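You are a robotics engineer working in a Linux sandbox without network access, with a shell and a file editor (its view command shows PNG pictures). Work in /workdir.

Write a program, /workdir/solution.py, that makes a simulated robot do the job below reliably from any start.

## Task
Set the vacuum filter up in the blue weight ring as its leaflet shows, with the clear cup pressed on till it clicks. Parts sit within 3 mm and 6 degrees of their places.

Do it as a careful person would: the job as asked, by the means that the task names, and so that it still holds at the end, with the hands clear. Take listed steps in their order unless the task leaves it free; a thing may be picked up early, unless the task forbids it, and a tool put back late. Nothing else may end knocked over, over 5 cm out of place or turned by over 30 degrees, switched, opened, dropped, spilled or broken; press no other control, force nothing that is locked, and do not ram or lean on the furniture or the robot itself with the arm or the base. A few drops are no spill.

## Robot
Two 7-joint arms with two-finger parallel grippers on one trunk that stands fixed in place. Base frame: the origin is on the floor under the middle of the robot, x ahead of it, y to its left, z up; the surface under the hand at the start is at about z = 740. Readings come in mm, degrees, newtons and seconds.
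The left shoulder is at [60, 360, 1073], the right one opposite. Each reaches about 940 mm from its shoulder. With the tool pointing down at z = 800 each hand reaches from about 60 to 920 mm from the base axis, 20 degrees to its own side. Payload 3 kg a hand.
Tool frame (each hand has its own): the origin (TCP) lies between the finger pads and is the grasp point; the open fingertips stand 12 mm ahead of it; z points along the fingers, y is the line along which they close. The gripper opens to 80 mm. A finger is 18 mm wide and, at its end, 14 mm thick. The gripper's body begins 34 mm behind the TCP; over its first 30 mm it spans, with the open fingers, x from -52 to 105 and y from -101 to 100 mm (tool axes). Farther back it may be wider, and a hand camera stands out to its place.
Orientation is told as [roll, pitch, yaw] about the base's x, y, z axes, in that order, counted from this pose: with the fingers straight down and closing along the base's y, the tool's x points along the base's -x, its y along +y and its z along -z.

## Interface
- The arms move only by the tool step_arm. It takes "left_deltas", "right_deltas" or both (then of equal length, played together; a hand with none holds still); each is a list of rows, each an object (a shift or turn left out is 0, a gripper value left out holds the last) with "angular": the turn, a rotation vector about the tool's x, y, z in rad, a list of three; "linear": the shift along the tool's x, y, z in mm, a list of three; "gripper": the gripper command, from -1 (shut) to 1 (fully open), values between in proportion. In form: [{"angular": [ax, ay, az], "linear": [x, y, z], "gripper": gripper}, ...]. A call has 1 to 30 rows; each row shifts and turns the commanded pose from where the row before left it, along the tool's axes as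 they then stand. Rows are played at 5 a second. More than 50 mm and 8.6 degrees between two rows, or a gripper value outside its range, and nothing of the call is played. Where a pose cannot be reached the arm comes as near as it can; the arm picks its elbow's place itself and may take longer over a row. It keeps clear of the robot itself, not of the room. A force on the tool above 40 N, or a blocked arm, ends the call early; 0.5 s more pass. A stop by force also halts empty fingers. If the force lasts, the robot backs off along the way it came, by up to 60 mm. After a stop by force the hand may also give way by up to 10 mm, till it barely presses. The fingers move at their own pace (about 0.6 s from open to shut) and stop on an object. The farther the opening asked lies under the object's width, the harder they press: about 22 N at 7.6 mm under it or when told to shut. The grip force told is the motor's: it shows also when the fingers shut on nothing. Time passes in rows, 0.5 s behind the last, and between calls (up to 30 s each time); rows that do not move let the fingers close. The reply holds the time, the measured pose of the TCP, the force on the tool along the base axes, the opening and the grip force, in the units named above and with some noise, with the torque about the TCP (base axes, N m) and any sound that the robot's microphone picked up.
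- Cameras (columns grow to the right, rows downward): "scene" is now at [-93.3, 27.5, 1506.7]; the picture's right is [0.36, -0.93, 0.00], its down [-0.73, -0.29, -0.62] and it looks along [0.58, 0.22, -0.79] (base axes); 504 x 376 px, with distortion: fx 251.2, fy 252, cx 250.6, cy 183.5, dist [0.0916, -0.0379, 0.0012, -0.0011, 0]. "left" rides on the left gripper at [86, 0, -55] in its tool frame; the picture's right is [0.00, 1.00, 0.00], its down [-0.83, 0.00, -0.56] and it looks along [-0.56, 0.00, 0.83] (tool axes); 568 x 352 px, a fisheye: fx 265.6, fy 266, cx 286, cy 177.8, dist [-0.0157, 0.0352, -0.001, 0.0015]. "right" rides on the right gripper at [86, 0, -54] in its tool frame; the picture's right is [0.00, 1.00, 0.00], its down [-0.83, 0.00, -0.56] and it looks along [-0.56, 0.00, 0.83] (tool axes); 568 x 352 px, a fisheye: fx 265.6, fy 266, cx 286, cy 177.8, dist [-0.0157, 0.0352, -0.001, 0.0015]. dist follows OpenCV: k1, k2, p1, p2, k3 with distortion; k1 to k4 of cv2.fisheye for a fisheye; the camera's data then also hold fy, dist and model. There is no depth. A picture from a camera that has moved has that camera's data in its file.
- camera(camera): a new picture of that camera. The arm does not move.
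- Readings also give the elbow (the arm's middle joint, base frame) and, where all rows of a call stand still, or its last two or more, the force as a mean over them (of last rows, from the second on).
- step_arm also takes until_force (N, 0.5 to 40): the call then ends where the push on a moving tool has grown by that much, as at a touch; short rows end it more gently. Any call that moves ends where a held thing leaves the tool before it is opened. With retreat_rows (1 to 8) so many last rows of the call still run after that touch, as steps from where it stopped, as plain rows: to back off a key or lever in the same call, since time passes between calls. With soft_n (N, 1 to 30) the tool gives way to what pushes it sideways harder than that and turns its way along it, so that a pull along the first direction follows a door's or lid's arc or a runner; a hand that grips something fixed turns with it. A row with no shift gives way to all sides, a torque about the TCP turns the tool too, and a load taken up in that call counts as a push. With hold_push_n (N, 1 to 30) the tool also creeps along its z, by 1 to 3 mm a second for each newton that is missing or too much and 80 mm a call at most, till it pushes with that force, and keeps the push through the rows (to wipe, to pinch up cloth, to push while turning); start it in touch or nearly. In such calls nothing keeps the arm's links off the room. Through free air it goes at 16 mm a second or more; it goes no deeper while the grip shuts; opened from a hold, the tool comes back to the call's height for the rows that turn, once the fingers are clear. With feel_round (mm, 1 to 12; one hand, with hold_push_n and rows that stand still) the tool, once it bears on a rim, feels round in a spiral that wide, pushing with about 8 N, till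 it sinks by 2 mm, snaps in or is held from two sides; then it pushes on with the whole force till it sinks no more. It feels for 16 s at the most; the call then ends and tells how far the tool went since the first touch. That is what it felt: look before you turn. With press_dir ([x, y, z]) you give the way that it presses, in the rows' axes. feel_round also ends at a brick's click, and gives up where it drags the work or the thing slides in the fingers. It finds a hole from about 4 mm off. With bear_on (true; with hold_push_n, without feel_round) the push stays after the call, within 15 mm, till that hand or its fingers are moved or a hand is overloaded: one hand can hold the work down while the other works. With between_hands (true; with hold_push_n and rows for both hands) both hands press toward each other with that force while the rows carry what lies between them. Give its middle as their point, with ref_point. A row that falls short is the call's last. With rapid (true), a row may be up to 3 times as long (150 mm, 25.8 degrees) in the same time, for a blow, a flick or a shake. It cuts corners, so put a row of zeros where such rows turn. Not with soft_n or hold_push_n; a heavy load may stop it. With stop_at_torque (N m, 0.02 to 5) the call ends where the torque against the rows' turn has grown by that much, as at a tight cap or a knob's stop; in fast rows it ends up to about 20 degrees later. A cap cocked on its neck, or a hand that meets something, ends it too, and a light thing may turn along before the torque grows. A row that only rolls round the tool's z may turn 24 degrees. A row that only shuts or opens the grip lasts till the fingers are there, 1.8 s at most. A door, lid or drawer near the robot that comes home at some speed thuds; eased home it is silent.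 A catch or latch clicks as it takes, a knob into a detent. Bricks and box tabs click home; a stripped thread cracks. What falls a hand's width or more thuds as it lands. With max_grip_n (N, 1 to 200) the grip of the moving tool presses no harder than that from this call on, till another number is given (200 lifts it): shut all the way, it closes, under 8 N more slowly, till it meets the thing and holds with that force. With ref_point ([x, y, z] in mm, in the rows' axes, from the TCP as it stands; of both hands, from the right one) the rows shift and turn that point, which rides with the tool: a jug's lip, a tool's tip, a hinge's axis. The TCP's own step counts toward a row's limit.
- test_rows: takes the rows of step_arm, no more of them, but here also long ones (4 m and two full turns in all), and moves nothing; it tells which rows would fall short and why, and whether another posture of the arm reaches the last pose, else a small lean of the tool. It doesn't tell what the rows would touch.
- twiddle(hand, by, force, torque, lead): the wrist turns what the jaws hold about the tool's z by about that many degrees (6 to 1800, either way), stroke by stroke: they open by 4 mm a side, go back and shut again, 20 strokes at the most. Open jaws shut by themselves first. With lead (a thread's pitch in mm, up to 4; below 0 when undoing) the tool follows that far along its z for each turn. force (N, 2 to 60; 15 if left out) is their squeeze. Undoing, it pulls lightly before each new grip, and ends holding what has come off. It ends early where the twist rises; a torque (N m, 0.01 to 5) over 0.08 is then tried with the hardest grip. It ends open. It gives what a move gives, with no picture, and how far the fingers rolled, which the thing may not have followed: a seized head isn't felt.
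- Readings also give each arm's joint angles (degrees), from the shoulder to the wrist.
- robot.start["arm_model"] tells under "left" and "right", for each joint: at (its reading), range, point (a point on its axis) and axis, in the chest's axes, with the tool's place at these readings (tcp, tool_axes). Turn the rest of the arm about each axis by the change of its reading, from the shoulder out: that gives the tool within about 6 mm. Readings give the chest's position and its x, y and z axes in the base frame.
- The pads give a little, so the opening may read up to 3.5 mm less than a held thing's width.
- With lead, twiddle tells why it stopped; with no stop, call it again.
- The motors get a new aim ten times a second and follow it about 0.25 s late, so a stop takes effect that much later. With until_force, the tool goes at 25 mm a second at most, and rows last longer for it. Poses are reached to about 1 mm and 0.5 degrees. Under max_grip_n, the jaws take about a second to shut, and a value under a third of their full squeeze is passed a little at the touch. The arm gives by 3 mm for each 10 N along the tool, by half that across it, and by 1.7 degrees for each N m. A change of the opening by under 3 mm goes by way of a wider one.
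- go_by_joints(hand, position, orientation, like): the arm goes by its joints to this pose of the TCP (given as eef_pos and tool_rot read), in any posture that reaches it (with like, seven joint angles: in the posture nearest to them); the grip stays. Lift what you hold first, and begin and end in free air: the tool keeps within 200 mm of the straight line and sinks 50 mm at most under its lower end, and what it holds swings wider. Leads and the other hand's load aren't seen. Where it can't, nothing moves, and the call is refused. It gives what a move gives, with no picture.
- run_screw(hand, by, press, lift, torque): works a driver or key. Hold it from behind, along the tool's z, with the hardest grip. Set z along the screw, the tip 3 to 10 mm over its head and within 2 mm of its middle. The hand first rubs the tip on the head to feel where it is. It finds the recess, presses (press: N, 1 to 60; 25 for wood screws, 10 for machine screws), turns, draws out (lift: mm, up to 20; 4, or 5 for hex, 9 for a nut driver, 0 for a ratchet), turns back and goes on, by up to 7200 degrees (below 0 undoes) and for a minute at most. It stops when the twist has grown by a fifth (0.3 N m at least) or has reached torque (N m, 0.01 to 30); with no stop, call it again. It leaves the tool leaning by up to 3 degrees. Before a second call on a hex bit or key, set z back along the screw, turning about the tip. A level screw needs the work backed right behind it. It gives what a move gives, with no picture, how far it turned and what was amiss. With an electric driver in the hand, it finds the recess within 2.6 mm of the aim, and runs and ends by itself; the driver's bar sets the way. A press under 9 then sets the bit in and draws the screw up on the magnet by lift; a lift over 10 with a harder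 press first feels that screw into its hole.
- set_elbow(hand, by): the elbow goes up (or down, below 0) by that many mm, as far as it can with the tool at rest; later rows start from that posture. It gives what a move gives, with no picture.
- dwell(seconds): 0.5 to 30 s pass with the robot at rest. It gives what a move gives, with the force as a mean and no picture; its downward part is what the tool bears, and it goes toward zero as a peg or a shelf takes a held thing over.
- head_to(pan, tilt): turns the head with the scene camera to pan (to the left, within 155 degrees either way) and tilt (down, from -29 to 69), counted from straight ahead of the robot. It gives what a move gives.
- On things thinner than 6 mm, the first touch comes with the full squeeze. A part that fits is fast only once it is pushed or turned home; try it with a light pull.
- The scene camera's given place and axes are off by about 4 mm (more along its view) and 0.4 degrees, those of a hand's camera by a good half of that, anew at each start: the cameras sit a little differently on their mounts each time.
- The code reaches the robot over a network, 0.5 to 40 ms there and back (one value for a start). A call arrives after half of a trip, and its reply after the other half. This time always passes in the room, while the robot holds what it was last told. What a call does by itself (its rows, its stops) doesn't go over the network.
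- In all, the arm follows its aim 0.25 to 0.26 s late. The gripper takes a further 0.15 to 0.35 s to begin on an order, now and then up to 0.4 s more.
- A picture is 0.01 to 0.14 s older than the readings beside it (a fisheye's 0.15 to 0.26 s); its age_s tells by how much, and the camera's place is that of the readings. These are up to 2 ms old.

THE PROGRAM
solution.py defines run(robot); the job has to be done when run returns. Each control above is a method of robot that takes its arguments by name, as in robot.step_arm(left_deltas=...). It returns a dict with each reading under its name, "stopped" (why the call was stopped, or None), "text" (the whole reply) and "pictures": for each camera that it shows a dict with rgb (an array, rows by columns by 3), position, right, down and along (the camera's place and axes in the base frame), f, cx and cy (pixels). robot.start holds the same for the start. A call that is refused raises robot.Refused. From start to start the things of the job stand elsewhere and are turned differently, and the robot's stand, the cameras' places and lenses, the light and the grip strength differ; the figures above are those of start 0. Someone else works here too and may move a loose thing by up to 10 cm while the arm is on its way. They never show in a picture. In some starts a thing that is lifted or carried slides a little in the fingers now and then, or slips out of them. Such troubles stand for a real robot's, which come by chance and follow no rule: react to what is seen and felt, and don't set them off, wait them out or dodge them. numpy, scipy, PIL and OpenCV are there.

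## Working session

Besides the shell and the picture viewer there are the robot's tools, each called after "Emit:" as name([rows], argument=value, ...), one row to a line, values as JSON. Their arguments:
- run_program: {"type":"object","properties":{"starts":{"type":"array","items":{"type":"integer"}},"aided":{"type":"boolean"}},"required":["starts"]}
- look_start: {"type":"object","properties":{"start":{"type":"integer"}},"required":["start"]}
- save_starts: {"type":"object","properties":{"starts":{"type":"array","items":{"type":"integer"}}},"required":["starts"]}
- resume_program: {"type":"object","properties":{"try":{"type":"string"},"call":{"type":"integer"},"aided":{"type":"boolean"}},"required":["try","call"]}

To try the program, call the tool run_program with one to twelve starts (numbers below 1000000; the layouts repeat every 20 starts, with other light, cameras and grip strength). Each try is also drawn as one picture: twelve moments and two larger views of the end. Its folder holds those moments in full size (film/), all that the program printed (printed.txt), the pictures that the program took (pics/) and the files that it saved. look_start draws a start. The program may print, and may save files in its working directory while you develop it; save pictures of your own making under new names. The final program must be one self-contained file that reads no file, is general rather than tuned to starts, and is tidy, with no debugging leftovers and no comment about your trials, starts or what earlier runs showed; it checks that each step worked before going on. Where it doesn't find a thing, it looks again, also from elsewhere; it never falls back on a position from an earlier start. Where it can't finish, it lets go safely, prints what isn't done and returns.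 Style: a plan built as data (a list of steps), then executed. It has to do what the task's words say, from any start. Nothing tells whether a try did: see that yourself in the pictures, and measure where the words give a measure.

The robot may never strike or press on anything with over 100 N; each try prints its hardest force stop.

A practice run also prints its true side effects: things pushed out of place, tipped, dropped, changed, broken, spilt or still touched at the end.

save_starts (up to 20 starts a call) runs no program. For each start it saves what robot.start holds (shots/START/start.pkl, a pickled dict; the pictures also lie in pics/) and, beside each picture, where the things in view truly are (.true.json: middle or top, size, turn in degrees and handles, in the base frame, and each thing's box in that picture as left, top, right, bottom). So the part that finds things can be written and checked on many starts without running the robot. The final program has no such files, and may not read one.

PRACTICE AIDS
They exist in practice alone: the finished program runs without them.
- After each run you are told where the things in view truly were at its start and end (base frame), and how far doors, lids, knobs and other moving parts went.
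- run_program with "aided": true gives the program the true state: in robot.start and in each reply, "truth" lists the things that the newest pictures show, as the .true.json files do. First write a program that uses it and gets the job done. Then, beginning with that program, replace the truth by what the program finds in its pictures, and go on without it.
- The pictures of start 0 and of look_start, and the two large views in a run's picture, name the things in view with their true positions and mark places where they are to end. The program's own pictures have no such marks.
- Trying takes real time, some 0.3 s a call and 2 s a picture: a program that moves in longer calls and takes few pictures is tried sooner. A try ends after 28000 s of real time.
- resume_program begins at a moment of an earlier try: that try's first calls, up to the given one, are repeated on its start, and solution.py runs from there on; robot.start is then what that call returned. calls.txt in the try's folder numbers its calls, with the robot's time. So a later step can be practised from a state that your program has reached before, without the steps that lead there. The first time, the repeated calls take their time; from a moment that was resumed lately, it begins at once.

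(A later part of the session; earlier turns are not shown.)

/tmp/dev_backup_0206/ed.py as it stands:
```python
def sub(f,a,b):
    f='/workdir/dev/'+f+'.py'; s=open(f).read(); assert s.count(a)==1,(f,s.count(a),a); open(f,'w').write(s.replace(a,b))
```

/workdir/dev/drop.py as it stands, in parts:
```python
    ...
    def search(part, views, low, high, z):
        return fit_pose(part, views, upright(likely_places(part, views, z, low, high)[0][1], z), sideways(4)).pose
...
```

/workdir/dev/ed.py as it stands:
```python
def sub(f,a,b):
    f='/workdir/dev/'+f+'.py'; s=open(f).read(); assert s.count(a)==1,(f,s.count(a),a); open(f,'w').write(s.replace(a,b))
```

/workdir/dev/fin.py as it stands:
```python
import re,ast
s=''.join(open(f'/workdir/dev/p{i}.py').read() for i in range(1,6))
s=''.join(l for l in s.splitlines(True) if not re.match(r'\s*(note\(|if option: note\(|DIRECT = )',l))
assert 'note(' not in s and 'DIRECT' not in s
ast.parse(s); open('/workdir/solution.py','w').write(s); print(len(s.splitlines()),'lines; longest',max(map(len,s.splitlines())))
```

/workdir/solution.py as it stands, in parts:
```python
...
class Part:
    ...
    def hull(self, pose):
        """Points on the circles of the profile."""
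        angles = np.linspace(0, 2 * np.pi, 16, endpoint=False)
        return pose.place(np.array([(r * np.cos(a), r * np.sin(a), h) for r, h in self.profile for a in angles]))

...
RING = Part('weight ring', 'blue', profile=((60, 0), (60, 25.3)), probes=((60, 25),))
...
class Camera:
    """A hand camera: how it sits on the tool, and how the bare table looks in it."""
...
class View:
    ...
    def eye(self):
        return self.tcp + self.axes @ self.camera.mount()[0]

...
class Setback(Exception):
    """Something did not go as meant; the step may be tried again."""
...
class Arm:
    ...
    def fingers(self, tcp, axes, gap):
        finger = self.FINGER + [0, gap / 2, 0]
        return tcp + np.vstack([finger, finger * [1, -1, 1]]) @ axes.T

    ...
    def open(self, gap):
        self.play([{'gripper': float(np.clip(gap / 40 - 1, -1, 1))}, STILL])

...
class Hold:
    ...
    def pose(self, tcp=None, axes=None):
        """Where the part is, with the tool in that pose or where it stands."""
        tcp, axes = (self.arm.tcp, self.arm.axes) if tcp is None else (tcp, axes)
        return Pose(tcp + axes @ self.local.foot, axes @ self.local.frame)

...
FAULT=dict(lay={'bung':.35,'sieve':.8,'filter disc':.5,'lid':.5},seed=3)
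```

```bash
cd /workdir/dev; python3 - <<'E'
from ed import sub
sub('p5','''    clear = part.hull(pose)[:, 2].max() + 8 - arm.fingers(tcp, axes, 0)[:, 2].min()
''','''    top, eye = part.hull(pose)[:, 2].max(), tcp + axes @ Camera.PLACE
    clear = max(top + 8 - arm.fingers(tcp, axes, 0)[:, 2].min(), top + 44 - eye[2])
''')
sub('p5','''    if fit.points > 40:
        if fit.support < 0.75 * step.onto.sure:
            raise Setback(f'the {step.onto.name} is no longer where it was')
        bench.places[step.onto] = fit.pose
''','''    if fit.points > 40 and fit.support < 0.75 * step.onto.sure:
        raise Setback(f'the {step.onto.name} is no longer where it was')
    if fit.points > 40 and np.linalg.norm((fit.pose.foot - bench.places[RING].foot)[:2]) < 3:
        bench.places[step.onto] = fit.pose
''')
E
mkdir -p v7; cp p[1-59].py v7/; python3 fin.py; cd ..; python3 - <<'E'
import ast,re
s=open('/workdir/solution.py').read(); t=ast.parse(s)
names=[n.name for n in ast.walk(t) if isinstance(n,(ast.FunctionDef,ast.ClassDef))]+[a.asname or a.name for n in ast.walk(t) if isinstance(n,(ast.Import,ast.ImportFrom)) for a in n.names]+[n.id for n in ast.walk(t) if isinstance(n,ast.Name) and isinstance(n.ctx,ast.Store)]
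print('used once:',sorted({n for n in names if len(re.findall(r'\b'+re.escape(n)+r'\b',s))<2}))
print([l for l in s.splitlines() if re.search(r'\bopen\(.*[\'"]|pickle|truth|debug|trial|TODO|FAULT',l)])
E
sed -n '/^def open_for/,/^def measure_hold/p;/^def free_strokes/,/^def make_room/p;/^def advance/,$p' solution.py; grep -h ' target ' runs/04[4578]*/notes.txt | grep 'weight ring' | grep -o 'err \[.*\]' | head -20 | tr '\n' ' '
```

```text
1635 lines; longest 120
used once: []
[]
def open_for(bench, hold, tcp, axes, widest):
    """Open the fingers as far as they will have room in that pose."""
    roomy = [gap for gap in np.linspace(hold.least_opening, widest, 4)
             if bench.distance(hold.arm.fingers(tcp, axes, gap), [hold.part]).min() > 6]
    hold.arm.open(max(roomy, default=hold.least_opening))


def take(bench, hold, pose):
    """Come down over the part, measure it twice on the way, grip it and lift it."""
    part = hold.part
    arm, views = hold.arm, []
    tcp, axes = hold.tool(pose)
    bench.reached_for.append((tcp, axes))
    bench.astray.add(part)
    top, eye = part.hull(pose)[:, 2].max(), tcp + axes @ Camera.PLACE
    clear = max(top + 8 - arm.fingers(tcp, axes, 0)[:, 2].min(), top + 44 - eye[2])
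    open_for(bench, hold, tcp + clear * UP, axes, 80)
    bench.travel(arm, tcp + (clear + 45) * UP, axes)
    for rise in (clear + 45, clear):
        arm.descend(hold.tool(pose)[0] + rise * UP, axes, within=2)
        views.append(arm.look())
        fit = refit(part, views[-1:], pose, bench.others(part))
        if fit.points > 40 and fit.support < part.sure:
            raise Setback(f'the {part.name} is no longer where it was')
        fit = refit(part, views, pose, bench.others(part))
        pose = Pose(fit.pose.foot, pose.frame if pose.tilt < 0.01 else fit.pose.frame)
    tcp, axes = hold.tool(pose)
    open_for(bench, hold, tcp, axes, hold.opening)
    arm.move(tcp + clear * UP, axes, 20, within=0.8)
    arm.descend(tcp, axes, within=0.6)
    arm.close()
    hold.set_pose(pose)
    if hold.rough:
        hold.width = max(arm.gap, 10)
    else:
        hold.local.foot[1] = 0
    if not hold.is_firm():
        raise Setback(f'the fingers did not get hold of the {part.name}')
    bench.hold = hold
    bench.astray.remove(part)
    del bench.places[part]
    arm.move(arm.tcp + (20 + part.stem) * UP, axes, 12)


def measure_hold(bench, view, trust):
def free_strokes(bench, part, pose):
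    """Options (cost, shift) that take a loose part to a roomier spot without pressing it against anything."""
    hull, strokes = part.hull(pose), []
    spot = np.r_[hull.mean(0)[:2], TABLE + 10]
    loose = part.lowest(pose) < TABLE + STAND.height + 5 and not (part.stem and pose.tilt < 20)
    for heading, length in product(range(0, 360, 15), (40, 80)) if loose else ():
        shift = length * leaning(0, heading)[:, 0]
        rooms = [bench.distance(hull + share * shift, [part]).min() for share in np.linspace(0, 1, 9)]
        before, after = bench.crowding(np.array([spot, spot + shift]), [part])
        toward_edge = shift[0] < 0 and spot[0] + shift[0] < bench.clutter.front + 50
        if all(rooms > np.minimum(np.maximum.accumulate(rooms), 8) - 2) and after < before - 4 and not toward_edge:
            strokes.append((2 * after + length / 8, shift))
    return strokes


def ways_to_shove(bench, part, pose):
    """Options (cost, arm, tcp, axes, shift) with which the shut fingers make one of the free strokes."""
    hull, options = part.hull(pose), []
    middle, bottom, top = hull.mean(0), hull[:, 2].min(), hull[:, 2].max()
    levels = [z for z in (bottom + 1.3, middle[2] - 3, middle[2] + 10) if bottom + 1 < z < top - 2]
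    for (cost, shift), arm, quarter, pitch, level in product(free_strokes(bench, part, pose), bench.arms,
                                                             range(0, 360, 90), range(-40, 41, 10), levels):
        way, axes = unit(shift), tool_axes([0, pitch, heading_of(shift) + quarter])
        tcp = middle - arm.FINGERTIP * axes[:, 2]
        tcp[2] += level - arm.fingers(tcp, axes, 0)[:, 2].min()
        fingers = arm.fingers(tcp, axes, 0)
        tcp -= (max(fingers[fingers[:, 2] < top + 10] @ way) - min(hull @ way) + 3) * way
        for along in np.linspace(0 * shift, shift, 4):
            if cost < np.inf:
                cost += bench.strain(arm, tcp + along, axes, 0, [(part, pose.shifted(along))]) / 2
        options.append((cost + bench.staleness(tcp, axes), arm, tcp, axes, shift))
    return [option for option in options if option[0] < 1.5 * MOST_STRAIN]


def shove(bench, part, arm, tcp, axes, shift):
    """Come down beside the part with shut fingers and slide it gently along."""
    bench.reached_for.append((tcp, axes))
    arm.close()
    bench.travel(arm, tcp + 70 * UP, axes)
    bench.lose(part, bench.places[part].shifted(shift))
    arm.descend(tcp, axes, within=0.6)
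    arm.feel(tcp + shift, axes, 4)
    arm.move(arm.tcp - 3 * unit(shift), axes, within=2)
    arm.move(arm.tcp + 70 * UP, step=15)
    bench.withdraw(arm)
    arm.open(80)


def make_room(bench, part):
def advance(bench):
    """Do what the first open step of the plan needs next."""
    step = PLAN[len(bench.stack) - 1]
    part = step.part
    if bench.hold and bench.hold.part is not part:
        set_aside(bench)
    if part in bench.astray:
        find(bench, step)
    pose, seat = bench.places.get(part), bench.seat(step).foot
    if pose and is_seated(bench, step, pose) and (bench.link.clicks or not step.clicks):
        bench.places[part] = upright(pose.foot, seat[2])
        bench.stack.append(part)
        return
    for later in PLAN:
        if later.part in bench.astray:
            find(bench, later)
    if bench.hold:
        set_in_place(bench, step)
    elif part.flat and np.linalg.norm(part.middle(pose) - seat) < part.radius:
        centre_plate(bench, step)
    elif chosen := choose_hold(bench, step):
        take(bench, *chosen)
        set_in_place(bench, step)
    elif chosen := bench.best_reachable(ways_to_shove(bench, part, pose)):
        shove(bench, part, *chosen[1:])
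    else:
        make_room(bench, part)


def run(robot):
    bench, setbacks = Bench(robot), []
    for _ in range(len(PLAN) + SPARE_ROUNDS):
        try:
            if setbacks:
                regroup(bench)
            if not bench.surveyed:
                survey(bench)
            advance(bench)
            setbacks = []
        except Setback as setback:
            print('Setback:', setback)
            setbacks.append(str(setback))
        if len(bench.stack) > len(PLAN) or any(setbacks.count(text) >= REPEATS for text in setbacks):
            break
    for arm in bench.arms:
        try:
            if bench.holds(arm):
                set_aside(bench)
            bench.withdraw(arm)
        except Setback as setback:
            print('Setback:', setback)
    undone = [step.part.name for step in PLAN if step.part not in bench.stack]
    if undone:
        print('Not in place:', ', '.join(undone))
    elif not bench.link.clicks:
        print('All parts are in place and the cup was pressed on, but no click was heard.')
    else:
        print('The vacuum filter is set up.')
err [ 0.3  0.2 -0.4] err [-0.2  0.1 -0.4] err [ 0.4  0.2 -0.4] err [ 0.6  0.3 -0.4] err [ 0.2 -0.5 -0.4] err [ 0.3  0.3 -0.4] err [ 0.2  0.2 -0.4] err [-0.1  0.5 -0.4] err [ 0.5  0.6 -0.4] err [ 0.5 -0.  -0.4] err [-0.2 -0.3 -0.4] err [-0.5 -0.2 -0.4] err [ 0.1  0.1 -0.4] err [ 0.  -0.1 -0.4] err [-0.7  0.2 -0.4] err [-0.3 -0.1 -0.4] err [-0.4  0.2 -0.4] err [ 0.5  0.6 -0.4] 
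```

```bash
cd /workdir; wc -l solution.py; cmp solution.py dev/v7/solution_final.py 2>&1; ls dev/v7; ls runs | tail -3
```

```text
1635 solution.py
cmp: dev/v7/solution_final.py: No such file or directory
p1.py
p2.py
p3.py
p4.py
p5.py
p9.py
048_start164
048_start173
048_start174
```

```bash
cd /workdir; cp solution.py dev/v7/solution_final.py; python3 -c "import ast;ast.parse(open('solution.py').read());print('ok')"; grep -n "truth\|open(\|imwrite\|pickle" solution.py | head
```

```text
ok
833:    def open(self, gap):
1098:        arm.open(80)
1313:    hold.arm.open(max(roomy, default=hold.least_opening))
1374:    hold.arm.open(hold.opening)
1441:    arm.open(80)
1547:            arm.open(80)
1550:            arm.open(80)
1564:                arm.open(arm.gap + 16)
1567:            arm.open(80)
```

Emit:
run_program(starts=[230,231,232,233,234,235,236,237,238,239])

```text
start 230: the program ran to its end; ended at 409 s after 310 calls; force stops 0; side effects: none; picture: runs/049_start230/film.png
truly, at the start (base frame, mm): flask weight ring middle [570.0, -49.0, 753.0], turned 89.0 degrees; side-arm flask middle [476.0, 161.0, 792.0], turned -50.0 degrees; rubber bung middle [367.0, 144.0, 751.0], turned -139.0 degrees; funnel base middle [538.0, -215.0, 776.0], turned -105.0 degrees; sieve plate middle [462.0, -196.0, 792.0], turned -105.0 degrees; filter disc middle [390.0, -176.0, 793.0], turned -105.0 degrees; funnel lid middle [360.0, -37.0, 753.0], turned -128.0 degrees; funnel cup middle [320.0, 246.0, 774.0], turned -95.0 degrees; slotted rotor middle [574.0, 280.0, 782.0], turned -90.0 degrees; funnel stand middle [462.0, -196.0, 765.0], turned -105.0 degrees; pump vane middle [522.0, 280.0, 771.0], turned -90.0 degrees; tails jar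 middle [420.0, -325.0, 761.0], turned -90.0 degrees; pump vane middle [475.0, 280.0, 771.0], turned -90.0 degrees; rotor stand middle [500.0, 280.0, 753.0], turned -90.0 degrees; shipping label middle [515.0, -450.0, 815.0], turned -90.0 degrees; exhaust poppet middle [426.0, 280.0, 757.0], turned -90.0 degrees
truly, at the end (base frame, mm): flask weight ring middle [570.0, -49.0, 753.0], turned 89.0 degrees; side-arm flask middle [572.0, -50.0, 800.0], turned -60.0 degrees; rubber bung middle [571.0, -48.0, 849.0], turned -158.0 degrees; funnel base middle [572.0, -48.0, 861.0], turned -95.0 degrees; filter disc middle [572.0, -47.0, 891.0], turned -95.0 degrees; funnel lid middle [571.0, -48.0, 956.0], turned -138.0 degrees; funnel cup middle [572.0, -48.0, 916.0], turned -115.0 degrees; shipping label middle [515.0, -450.0, 815.0], turned -90.0 degrees; heads jar middle [390.0, -485.0, 761.0], turned -90.0 degrees; inlet strainer middle [330.0, 490.0, 752.0], turned -90.0 degrees; brass thumb nut middle [395.0, 515.0, 748.0], turned -90.0 degrees; brass thumb nut middle [395.0, 455.0, 748.0], turned -90.0 degrees; main jar middle [390.0, -405.0, 761.0], turned -90.0 degrees; exhaust cap middle [330.0, 410.0, 755.0], turned -90.0 degrees; cold pack middle [305.0, -440.0, 751.0], turned -90.0 degrees; drive coupling middle [395.0, 390.0, 750.0], turned -90.0 degrees
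truly, parts that move: brown carton left wall turns from 90 (shut) to 0 (open) degrees: 2 at the start, 2 to 2 on the way, 2 at the end; brown carton left bottom flap turns from 90 (shut) to 0 (open) degrees: 0 at the start, 0 to 0 on the way, 0 at the end
The vacuum filter is set up.

start 231: the program ran to its end; ended at 376 s after 286 calls; force stops 0; side effects: none; picture: runs/049_start231/film.png
truly, at the start (base frame, mm): flask weight ring middle [408.0, 112.0, 753.0], turned -57.0 degrees; side-arm flask middle [375.0, -57.0, 792.0], turned -52.0 degrees; rubber bung middle [402.0, 264.0, 751.0], turned -93.0 degrees; funnel base middle [532.0, -175.0, 776.0], turned -80.0 degrees; sieve plate middle [456.0, -188.0, 792.0], turned -80.0 degrees; filter disc middle [382.0, -201.0, 793.0], turned -80.0 degrees; funnel lid middle [569.0, 127.0, 753.0], turned -116.0 degrees; funnel cup middle [552.0, -79.0, 774.0], turned 45.0 degrees; pump vane middle [475.0, 330.0, 771.0], turned -90.0 degrees; pump vane middle [522.0, 330.0, 771.0], turned -90.0 degrees; exhaust poppet middle [426.0, 330.0, 757.0], turned -90.0 degrees; funnel stand middle [456.0, -188.0, 765.0], turned -80.0 degrees; slotted rotor middle [574.0, 330.0, 782.0], turned -90.0 degrees; rotor stand middle [500.0, 330.0, 753.0], turned -90.0 degrees; vacuum filter leaflet middle [767.0, 7.0, 873.0], turned -95.0 degrees; tails jar middle [420.0, -275.0, 761.0], turned -90.0 degrees
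truly, at the end (base frame, mm): flask weight ring middle [408.0, 112.0, 753.0], turned -57.0 degrees; side-arm flask middle [410.0, 110.0, 800.0], turned -42.0 degrees; rubber bung middle [408.0, 111.0, 849.0], turned -63.0 degrees; funnel base middle [408.0, 112.0, 861.0], turned -59.0 degrees; filter disc middle [407.0, 111.0, 891.0], turned -90.0 degrees; funnel lid middle [408.0, 112.0, 956.0], turned -126.0 degrees; funnel cup middle [408.0, 112.0, 916.0], turned 45.0 degrees; shipping label middle [515.0, -400.0, 815.0], turned -90.0 degrees; heads jar middle [390.0, -435.0, 761.0], turned -90.0 degrees; exhaust cap middle [330.0, 460.0, 755.0], turned -90.0 degrees; brass thumb nut middle [395.0, 505.0, 748.0], turned -90.0 degrees; inlet strainer middle [330.0, 540.0, 752.0], turned -90.0 degrees; drive coupling middle [395.0, 440.0, 750.0], turned -90.0 degrees; brass thumb nut middle [395.0, 565.0, 748.0], turned -90.0 degrees; pump block middle [490.0, 520.0, 775.0], turned -90.0 degrees; brown carton left wall middle [415.0, -595.0, 748.0], turned to 2.0 degrees (shut 90.0, open 0.0)
truly, parts that move: brown carton left wall turns from 90 (shut) to 0 (open) degrees: 2 at the start, 2 to 2 on the way, 2 at the end; brown carton left bottom flap turns from 90 (shut) to 0 (open) degrees: 0 at the start, 0 to 0 on the way, 0 at the end; brown carton front bottom flap turns from 90 (shut) to 0 (open) degrees: 0 at the start, 0 to 0 on the way, 0 at the end
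The vacuum filter is set up.

start 232: the program ran to its end; ended at 417 s after 317 calls; force stops 0; side effects: none; picture: runs/049_start232/film.png
truly, at the start (base frame, mm): flask weight ring middle [522.0, 8.0, 753.0], turned 6.0 degrees; side-arm flask middle [579.0, 244.0, 792.0], turned 79.0 degrees; rubber bung middle [364.0, 50.0, 751.0], turned -91.0 degrees; funnel base middle [612.0, -135.0, 776.0], turned -87.0 degrees; sieve plate middle [534.0, -139.0, 792.0], turned -87.0 degrees; filter disc middle [459.0, -143.0, 793.0], turned -87.0 degrees; funnel lid middle [355.0, -22.0, 753.0], turned -147.0 degrees; funnel cup middle [429.0, 146.0, 774.0], turned 94.0 degrees; shipping label middle [565.0, -400.0, 815.0], turned -90.0 degrees; funnel stand middle [534.0, -139.0, 765.0], turned -87.0 degrees; tails jar middle [470.0, -275.0, 761.0], turned -90.0 degrees; label feeder middle [591.0, -400.0, 777.0], turned -90.0 degrees; main jar middle [440.0, -355.0, 761.0], turned -90.0 degrees; vacuum filter leaflet middle [846.0, -73.0, 873.0], turned -84.0 degrees; slotted rotor middle [624.0, 330.0, 782.0], turned -90.0 degrees; pump vane middle [572.0, 330.0, 771.0], turned -90.0 degrees
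truly, at the end (base frame, mm): flask weight ring middle [522.0, 8.0, 753.0], turned 6.0 degrees; side-arm flask middle [523.0, 10.0, 800.0], turned 68.0 degrees; rubber bung middle [523.0, 8.0, 849.0], turned -101.0 degrees; funnel base middle [523.0, 8.0, 861.0], turned -77.0 degrees; filter disc middle [523.0, 8.0, 891.0], turned -77.0 degrees; funnel lid middle [522.0, 8.0, 956.0], turned -137.0 degrees; funnel cup middle [523.0, 8.0, 916.0], turned 94.0 degrees; exhaust cap middle [380.0, 460.0, 755.0], turned -90.0 degrees; inlet strainer middle [380.0, 540.0, 752.0], turned -90.0 degrees; heads jar middle [440.0, -435.0, 761.0], turned -90.0 degrees; shipping label middle [565.0, -400.0, 815.0], turned -90.0 degrees; brass thumb nut middle [445.0, 505.0, 748.0], turned -90.0 degrees; drive coupling middle [445.0, 440.0, 750.0], turned -90.0 degrees; brass thumb nut middle [445.0, 565.0, 748.0], turned -90.0 degrees; brown carton left bottom flap middle [378.0, -595.0, 748.0], turned to 0.0 degrees (shut 90.0, open 0.0); cold pack middle [355.0, -390.0, 751.0], turned -90.0 degrees
truly, parts that move: brown carton left bottom flap turns from 90 (shut) to 0 (open) degrees: 0 at the start, 0 to 0 on the way, 0 at the end; brown carton left wall turns from 90 (shut) to 0 (open) degrees: 2 at the start, 2 to 2 on the way, 2 at the end; brown carton front bottom flap turns from 90 (shut) to 0 (open) degrees: 0 at the start, 0 to 0 on the way, 0 at the end
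The vacuum filter is set up.

start 233: the program ran to its end; ended at 381 s after 289 calls; force stops 0; side effects: none; picture: runs/049_start233/film.png
truly, at the start (base frame, mm): flask weight ring middle [455.0, -70.0, 753.0], turned 12.0 degrees; side-arm flask middle [632.0, 77.0, 792.0], turned 152.0 degrees; rubber bung middle [445.0, 158.0, 751.0], turned 124.0 degrees; funnel base middle [530.0, -224.0, 776.0], turned -68.0 degrees; sieve plate middle [458.0, -253.0, 792.0], turned -68.0 degrees; filter disc middle [388.0, -281.0, 793.0], turned -68.0 degrees; funnel lid middle [612.0, -89.0, 753.0], turned -106.0 degrees; funnel cup middle [658.0, -188.0, 774.0], turned -53.0 degrees; slotted rotor middle [624.0, 230.0, 782.0], turned -90.0 degrees; pump vane middle [572.0, 230.0, 771.0], turned -90.0 degrees; pump vane middle [525.0, 230.0, 771.0], turned -90.0 degrees; rotor stand middle [550.0, 230.0, 753.0], turned -90.0 degrees; funnel stand middle [458.0, -253.0, 765.0], turned -68.0 degrees; vacuum filter leaflet middle [838.0, -65.0, 873.0], turned -91.0 degrees; exhaust poppet middle [476.0, 230.0, 757.0], turned -90.0 degrees; tails jar middle [470.0, -375.0, 761.0], turned -90.0 degrees
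truly, at the end (base frame, mm): flask weight ring middle [455.0, -70.0, 753.0], turned 12.0 degrees; side-arm flask middle [453.0, -68.0, 800.0], turned 141.0 degrees; rubber bung middle [455.0, -70.0, 849.0], turned 122.0 degrees; funnel base middle [455.0, -69.0, 861.0], turned -58.0 degrees; sieve plate middle [454.0, -70.0, 886.0], turned -68.0 degrees; filter disc middle [455.0, -70.0, 891.0], turned -59.0 degrees; funnel lid middle [454.0, -70.0, 956.0], turned -106.0 degrees; funnel cup middle [455.0, -69.0, 916.0], turned -43.0 degrees; shipping label middle [565.0, -500.0, 815.0], turned -90.0 degrees; heads jar middle [440.0, -535.0, 761.0], turned -90.0 degrees; main jar middle [440.0, -455.0, 761.0], turned -90.0 degrees; cold pack middle [355.0, -490.0, 751.0], turned -90.0 degrees; inlet strainer middle [380.0, 440.0, 752.0], turned -90.0 degrees; brass thumb nut middle [445.0, 465.0, 748.0], turned -90.0 degrees; stator cover middle [420.0, 580.0, 750.0], turned -90.0 degrees; brass thumb nut middle [445.0, 405.0, 748.0], turned -90.0 degrees
truly, parts that move: brown carton left bottom flap turns from 90 (shut) to 0 (open) degrees: 0 at the start, 0 to 0 on the way, 0 at the end
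The vacuum filter is set up.

start 234: the program ran to its end; ended at 381 s after 289 calls; force stops 0; side effects: none; picture: runs/049_start234/film.png
truly, at the start (base frame, mm): flask weight ring middle [401.0, -110.0, 753.0], turned -115.0 degrees; side-arm flask middle [469.0, 47.0, 792.0], turned 129.0 degrees; rubber bung middle [571.0, -142.0, 751.0], turned -53.0 degrees; funnel base middle [473.0, -267.0, 776.0], turned -81.0 degrees; sieve plate middle [396.0, -278.0, 792.0], turned -81.0 degrees; filter disc middle [322.0, -289.0, 793.0], turned -81.0 degrees; funnel lid middle [648.0, 132.0, 753.0], turned 49.0 degrees; funnel cup middle [329.0, 52.0, 774.0], turned -17.0 degrees; slotted rotor middle [574.0, 230.0, 782.0], turned -90.0 degrees; pump vane middle [522.0, 230.0, 771.0], turned -90.0 degrees; pump vane middle [475.0, 230.0, 771.0], turned -90.0 degrees; rotor stand middle [500.0, 230.0, 753.0], turned -90.0 degrees; exhaust poppet middle [426.0, 230.0, 757.0], turned -90.0 degrees; shipping label middle [515.0, -500.0, 815.0], turned -90.0 degrees; tails jar middle [420.0, -375.0, 761.0], turned -90.0 degrees; funnel stand middle [396.0, -278.0, 765.0], turned -81.0 degrees
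truly, at the end (base frame, mm): flask weight ring middle [401.0, -110.0, 753.0], turned -115.0 degrees; side-arm flask middle [400.0, -107.0, 800.0], turned 120.0 degrees; rubber bung middle [401.0, -110.0, 849.0], turned -34.0 degrees; funnel base middle [401.0, -110.0, 861.0], turned -72.0 degrees; filter disc middle [401.0, -109.0, 891.0], turned -72.0 degrees; funnel lid middle [402.0, -111.0, 956.0], turned 69.0 degrees; funnel cup middle [401.0, -110.0, 916.0], turned -28.0 degrees; shipping label middle [515.0, -500.0, 815.0], turned -90.0 degrees; heads jar middle [390.0, -535.0, 761.0], turned -90.0 degrees; main jar middle [390.0, -455.0, 761.0], turned -90.0 degrees; brass thumb nut middle [395.0, 465.0, 748.0], turned -90.0 degrees; cold pack middle [305.0, -490.0, 751.0], turned -90.0 degrees; inlet strainer middle [330.0, 440.0, 752.0], turned -90.0 degrees; label feeder middle [541.0, -500.0, 777.0], turned -90.0 degrees; tails jar middle [420.0, -375.0, 761.0], turned -90.0 degrees; brass thumb nut middle [395.0, 405.0, 748.0], turned -90.0 degrees
truly, parts that move: brown carton left wall turns from 90 (shut) to 0 (open) degrees: 2 at the start, 2 to 2 on the way, 2 at the end
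The vacuum filter is set up.

start 235: the program ran to its end; ended at 396 s after 293 calls; force stops 0; side effects: none; picture: runs/049_start235/film.png
truly, at the start (base frame, mm): flask weight ring middle [372.0, 24.0, 753.0], turned 88.0 degrees; side-arm flask middle [537.0, 244.0, 792.0], turned -87.0 degrees; rubber bung middle [607.0, -58.0, 751.0], turned -176.0 degrees; funnel base middle [510.0, -132.0, 776.0], turned -91.0 degrees; sieve plate middle [432.0, -130.0, 792.0], turned -91.0 degrees; filter disc middle [357.0, -129.0, 793.0], turned -91.0 degrees; funnel lid middle [399.0, 145.0, 753.0], turned 48.0 degrees; funnel cup middle [524.0, 36.0, 774.0], turned -22.0 degrees; shipping label middle [515.0, -350.0, 815.0], turned -90.0 degrees; label feeder middle [541.0, -350.0, 777.0], turned -90.0 degrees; pump vane middle [475.0, 380.0, 771.0], turned -90.0 degrees; pump vane middle [522.0, 380.0, 771.0], turned -90.0 degrees; exhaust poppet middle [426.0, 380.0, 757.0], turned -90.0 degrees; slotted rotor middle [574.0, 380.0, 782.0], turned -90.0 degrees; rotor stand middle [500.0, 380.0, 753.0], turned -90.0 degrees; tails jar middle [420.0, -225.0, 761.0], turned -90.0 degrees
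truly, at the end (base frame, mm): flask weight ring middle [372.0, 24.0, 753.0], turned 88.0 degrees; side-arm flask middle [371.0, 22.0, 800.0], turned -107.0 degrees; rubber bung middle [372.0, 25.0, 849.0], turned -147.0 degrees; funnel base middle [372.0, 25.0, 861.0], turned -81.0 degrees; filter disc middle [371.0, 25.0, 891.0], turned -81.0 degrees; funnel lid middle [373.0, 24.0, 956.0], turned 58.0 degrees; funnel cup middle [372.0, 25.0, 916.0], turned -12.0 degrees; exhaust cap middle [330.0, 510.0, 755.0], turned -90.0 degrees; drive coupling middle [395.0, 490.0, 750.0], turned -90.0 degrees; shipping label middle [515.0, -350.0, 815.0], turned -90.0 degrees; brass thumb nut middle [395.0, 555.0, 748.0], turned -90.0 degrees; brown carton left wall middle [415.0, -545.0, 748.0], turned to 2.0 degrees (shut 90.0, open 0.0); heads jar middle [390.0, -385.0, 761.0], turned -90.0 degrees; brown carton left bottom flap middle [328.0, -545.0, 748.0], turned to 0.0 degrees (shut 90.0, open 0.0); inlet strainer middle [330.0, 590.0, 752.0], turned -90.0 degrees; exhaust poppet middle [426.0, 380.0, 757.0], turned -90.0 degrees
truly, parts that move: brown carton left wall turns from 90 (shut) to 0 (open) degrees: 2 at the start, 2 to 2 on the way, 2 at the end; brown carton left bottom flap turns from 90 (shut) to 0 (open) degrees: 0 at the start, 0 to 0 on the way, 0 at the end; brown carton front bottom flap turns from 90 (shut) to 0 (open) degrees: 0 at the start, 0 to 0 on the way, 0 at the end; brown carton left top flap turns from 90 (shut) to 0 (open) degrees: 0 at the start, 0 to 0 on the way, 0 at the end
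The vacuum filter is set up.

start 236: the program ran to its end; ended at 390 s after 303 calls; force stops 0; side effects: none; picture: runs/049_start236/film.png
truly, at the start (base frame, mm): flask weight ring middle [490.0, -22.0, 753.0], turned 172.0 degrees; side-arm flask middle [542.0, 133.0, 792.0], turned 24.0 degrees; rubber bung middle [429.0, 178.0, 751.0], turned 55.0 degrees; funnel base middle [447.0, -208.0, 776.0], turned -84.0 degrees; sieve plate middle [370.0, -217.0, 792.0], turned -84.0 degrees; filter disc middle [295.0, -225.0, 793.0], turned -84.0 degrees; funnel lid middle [374.0, 98.0, 753.0], turned -149.0 degrees; funnel cup middle [312.0, -58.0, 774.0], turned -150.0 degrees; pump vane middle [475.0, 280.0, 771.0], turned -90.0 degrees; pump vane middle [522.0, 280.0, 771.0], turned -90.0 degrees; exhaust poppet middle [426.0, 280.0, 757.0], turned -90.0 degrees; slotted rotor middle [574.0, 280.0, 782.0], turned -90.0 degrees; shipping label middle [515.0, -450.0, 815.0], turned -90.0 degrees; rotor stand middle [500.0, 280.0, 753.0], turned -90.0 degrees; label feeder middle [541.0, -450.0, 777.0], turned -90.0 degrees; drive coupling middle [395.0, 390.0, 750.0], turned -90.0 degrees
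truly, at the end (base frame, mm): flask weight ring middle [490.0, -22.0, 753.0], turned 172.0 degrees; side-arm flask middle [494.0, -21.0, 800.0], turned 14.0 degrees; rubber bung middle [491.0, -22.0, 849.0], turned 47.0 degrees; funnel base middle [491.0, -21.0, 861.0], turned -74.0 degrees; filter disc middle [490.0, -21.0, 891.0], turned -74.0 degrees; funnel lid middle [491.0, -22.0, 956.0], turned -148.0 degrees; funnel cup middle [491.0, -21.0, 916.0], turned -141.0 degrees; shipping label middle [515.0, -450.0, 815.0], turned -90.0 degrees; heads jar middle [390.0, -485.0, 761.0], turned -90.0 degrees; inlet strainer middle [330.0, 490.0, 752.0], turned -90.0 degrees; brass thumb nut middle [395.0, 515.0, 748.0], turned -90.0 degrees; brass thumb nut middle [395.0, 455.0, 748.0], turned -90.0 degrees; main jar middle [390.0, -405.0, 761.0], turned -90.0 degrees; exhaust cap middle [330.0, 410.0, 755.0], turned -90.0 degrees; cold pack middle [305.0, -440.0, 751.0], turned -90.0 degrees; drive coupling middle [395.0, 390.0, 750.0], turned -90.0 degrees
truly, parts that move: brown carton left wall turns from 90 (shut) to 0 (open) degrees: 2 at the start, 2 to 2 on the way, 2 at the end; brown carton left bottom flap turns from 90 (shut) to 0 (open) degrees: 0 at the start, 0 to 0 on the way, 0 at the end
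The vacuum filter is set up.

start 237: the program ran to its end; ended at 544 s after 386 calls; force stops 0; side effects: none; picture: runs/049_start237/film.png
truly, at the start (base frame, mm): flask weight ring middle [433.0, 89.0, 753.0], turned -173.0 degrees; side-arm flask middle [579.0, 52.0, 792.0], turned -61.0 degrees; rubber bung middle [600.0, 172.0, 751.0], turned 132.0 degrees; funnel base middle [527.0, -232.0, 776.0], turned -111.0 degrees; sieve plate middle [454.0, -204.0, 792.0], turned -111.0 degrees; filter disc middle [384.0, -177.0, 793.0], turned -111.0 degrees; funnel lid middle [307.0, 30.0, 753.0], turned 175.0 degrees; funnel cup middle [369.0, -56.0, 774.0], turned -104.0 degrees; funnel stand middle [454.0, -204.0, 765.0], turned -111.0 degrees; slotted rotor middle [574.0, 280.0, 782.0], turned -90.0 degrees; pump vane middle [522.0, 280.0, 771.0], turned -90.0 degrees; tails jar middle [420.0, -325.0, 761.0], turned -90.0 degrees; vacuum filter leaflet middle [788.0, -56.0, 873.0], turned -90.0 degrees; rotary vane stage leaflet middle [779.0, 470.0, 873.0], turned -90.0 degrees; pump vane middle [475.0, 280.0, 771.0], turned -90.0 degrees; rotor stand middle [500.0, 280.0, 753.0], turned -90.0 degrees
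truly, at the end (base frame, mm): flask weight ring middle [433.0, 89.0, 753.0], turned -173.0 degrees; side-arm flask middle [433.0, 87.0, 800.0], turned -61.0 degrees; rubber bung middle [433.0, 89.0, 849.0], turned 84.0 degrees; funnel base middle [433.0, 89.0, 861.0], turned -101.0 degrees; filter disc middle [433.0, 89.0, 891.0], turned -105.0 degrees; funnel lid middle [432.0, 89.0, 956.0], turned 175.0 degrees; funnel cup middle [433.0, 89.0, 916.0], turned -94.0 degrees; shipping label middle [515.0, -450.0, 815.0], turned -90.0 degrees; heads jar middle [390.0, -485.0, 761.0], turned -90.0 degrees; brass thumb nut middle [395.0, 515.0, 748.0], turned -90.0 degrees; inlet strainer middle [330.0, 490.0, 752.0], turned -90.0 degrees; main jar middle [390.0, -405.0, 761.0], turned -90.0 degrees; brass thumb nut middle [395.0, 455.0, 748.0], turned -90.0 degrees; exhaust cap middle [330.0, 410.0, 755.0], turned -90.0 degrees; cold pack middle [305.0, -440.0, 751.0], turned -90.0 degrees; pump block middle [490.0, 470.0, 775.0], turned -90.0 degrees
truly, parts that move: brown carton left wall turns from 90 (shut) to 0 (open) degrees: 2 at the start, 2 to 2 on the way, 2 at the end; brown carton left bottom flap turns from 90 (shut) to 0 (open) degrees: 0 at the start, 0 to 0 on the way, 0 at the end
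Setback: the bung is no longer where it was
Setback: the left hand has lost what it held
The vacuum filter is set up.

start 238: the program ran to its end; ended at 456 s after 347 calls; force stops 0; side effects: none; picture: runs/049_start238/film.png
truly, at the start (base frame, mm): flask weight ring middle [699.0, 90.0, 753.0], turned -107.0 degrees; side-arm flask middle [702.0, 303.0, 792.0], turned 68.0 degrees; rubber bung middle [535.0, 183.0, 751.0], turned 102.0 degrees; funnel base middle [656.0, -53.0, 776.0], turned -86.0 degrees; sieve plate middle [578.0, -58.0, 792.0], turned -86.0 degrees; filter disc middle [503.0, -63.0, 793.0], turned -86.0 degrees; funnel lid middle [470.0, 316.0, 753.0], turned -3.0 degrees; funnel cup middle [508.0, 42.0, 774.0], turned 149.0 degrees; funnel stand middle [578.0, -58.0, 765.0], turned -86.0 degrees; tails jar middle [570.0, -175.0, 761.0], turned -90.0 degrees; main jar middle [540.0, -255.0, 761.0], turned -90.0 degrees; exhaust poppet middle [576.0, 430.0, 757.0], turned -90.0 degrees; pump vane middle [625.0, 430.0, 771.0], turned -90.0 degrees; cold pack middle [455.0, -290.0, 751.0], turned -90.0 degrees; pump vane middle [672.0, 430.0, 771.0], turned -90.0 degrees; shipping label middle [665.0, -300.0, 815.0], turned -90.0 degrees
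truly, at the end (base frame, mm): flask weight ring middle [699.0, 90.0, 753.0], turned -107.0 degrees; side-arm flask middle [699.0, 92.0, 800.0], turned 57.0 degrees; rubber bung middle [698.0, 90.0, 849.0], turned 111.0 degrees; funnel base middle [698.0, 90.0, 861.0], turned -76.0 degrees; filter disc middle [698.0, 89.0, 891.0], turned -76.0 degrees; funnel lid middle [698.0, 90.0, 956.0], turned -13.0 degrees; funnel cup middle [698.0, 90.0, 916.0], turned 159.0 degrees; exhaust cap middle [480.0, 560.0, 755.0], turned -90.0 degrees; brown carton left bottom flap middle [478.0, -495.0, 748.0], turned to 0.0 degrees (shut 90.0, open 0.0); brown carton front bottom flap middle [474.0, -525.0, 742.0], turned to 0.0 degrees (shut 90.0, open 0.0); inlet strainer middle [480.0, 640.0, 752.0], turned -90.0 degrees; drive coupling middle [545.0, 540.0, 750.0], turned -90.0 degrees; brown carton left wall middle [565.0, -495.0, 748.0], turned to 2.0 degrees (shut 90.0, open 0.0); exhaust poppet middle [576.0, 430.0, 757.0], turned -90.0 degrees; brown carton back bottom flap middle [474.0, -675.0, 751.0], turned to 0.0 degrees (shut 90.0, open 0.0); brass thumb nut middle [545.0, 605.0, 748.0], turned -90.0 degrees
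truly, parts that move: brown carton left bottom flap turns from 90 (shut) to 0 (open) degrees: 0 at the start, 0 to 0 on the way, 0 at the end; brown carton front bottom flap turns from 90 (shut) to 0 (open) degrees: 0 at the start, 0 to 0 on the way, 0 at the end; brown carton left wall turns from 90 (shut) to 0 (open) degrees: 2 at the start, 2 to 2 on the way, 2 at the end; brown carton back bottom flap turns from 90 (shut) to 0 (open) degrees: 0 at the start, 0 to 0 on the way, 0 at the end
Setback: the flask is no longer where it was
The vacuum filter is set up.

start 239: the program ran to its end; ended at 403 s after 305 calls; force stops 0; side effects: none; picture: runs/049_start239/film.png
truly, at the start (base frame, mm): flask weight ring middle [442.0, 99.0, 753.0], turned 92.0 degrees; side-arm flask middle [538.0, 269.0, 792.0], turned 102.0 degrees; rubber bung middle [382.0, 234.0, 751.0], turned -15.0 degrees; funnel base middle [550.0, -135.0, 776.0], turned -108.0 degrees; sieve plate middle [475.0, -111.0, 792.0], turned -108.0 degrees; filter disc middle [404.0, -88.0, 793.0], turned -108.0 degrees; funnel lid middle [301.0, 177.0, 753.0], turned 56.0 degrees; funnel cup middle [578.0, 137.0, 774.0], turned 137.0 degrees; pump vane middle [475.0, 380.0, 771.0], turned -90.0 degrees; exhaust poppet middle [426.0, 380.0, 757.0], turned -90.0 degrees; pump vane middle [522.0, 380.0, 771.0], turned -90.0 degrees; rotor stand middle [500.0, 380.0, 753.0], turned -90.0 degrees; slotted rotor middle [574.0, 380.0, 782.0], turned -90.0 degrees; funnel stand middle [475.0, -111.0, 765.0], turned -108.0 degrees; drive coupling middle [395.0, 490.0, 750.0], turned -90.0 degrees; tails jar middle [420.0, -225.0, 761.0], turned -90.0 degrees
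truly, at the end (base frame, mm): flask weight ring middle [442.0, 99.0, 753.0], turned 92.0 degrees; side-arm flask middle [442.0, 102.0, 800.0], turned 92.0 degrees; rubber bung middle [443.0, 99.0, 849.0], turned -3.0 degrees; funnel base middle [442.0, 100.0, 861.0], turned -88.0 degrees; filter disc middle [442.0, 100.0, 891.0], turned -98.0 degrees; funnel lid middle [442.0, 100.0, 956.0], turned 56.0 degrees; funnel cup middle [442.0, 100.0, 916.0], turned 127.0 degrees; exhaust cap middle [330.0, 510.0, 755.0], turned -90.0 degrees; drive coupling middle [395.0, 490.0, 750.0], turned -90.0 degrees; brass thumb nut middle [395.0, 555.0, 748.0], turned -90.0 degrees; shipping label middle [515.0, -350.0, 815.0], turned -90.0 degrees; brown carton left wall middle [415.0, -545.0, 748.0], turned to 2.0 degrees (shut 90.0, open 0.0); brown carton left bottom flap middle [328.0, -545.0, 748.0], turned to 0.0 degrees (shut 90.0, open 0.0); heads jar middle [390.0, -385.0, 761.0], turned -90.0 degrees; inlet strainer middle [330.0, 590.0, 752.0], turned -90.0 degrees; exhaust poppet middle [426.0, 380.0, 757.0], turned -90.0 degrees
truly, parts that move: brown carton left wall turns from 90 (shut) to 0 (open) degrees: 2 at the start, 2 to 2 on the way, 2 at the end; brown carton left bottom flap turns from 90 (shut) to 0 (open) degrees: 0 at the start, 0 to 0 on the way, 0 at the end; brown carton front bottom flap turns from 90 (shut) to 0 (open) degrees: 0 at the start, 0 to 0 on the way, 0 at the end; brown carton left top flap turns from 90 (shut) to 0 (open) degrees: 0 at the start, 0 to 0 on the way, 0 at the end; brown carton front top flap turns from 90 (shut) to 0 (open) degrees: 0 at the start, 0 to 0 on the way, 0 at the end
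The vacuum filter is set up.
```

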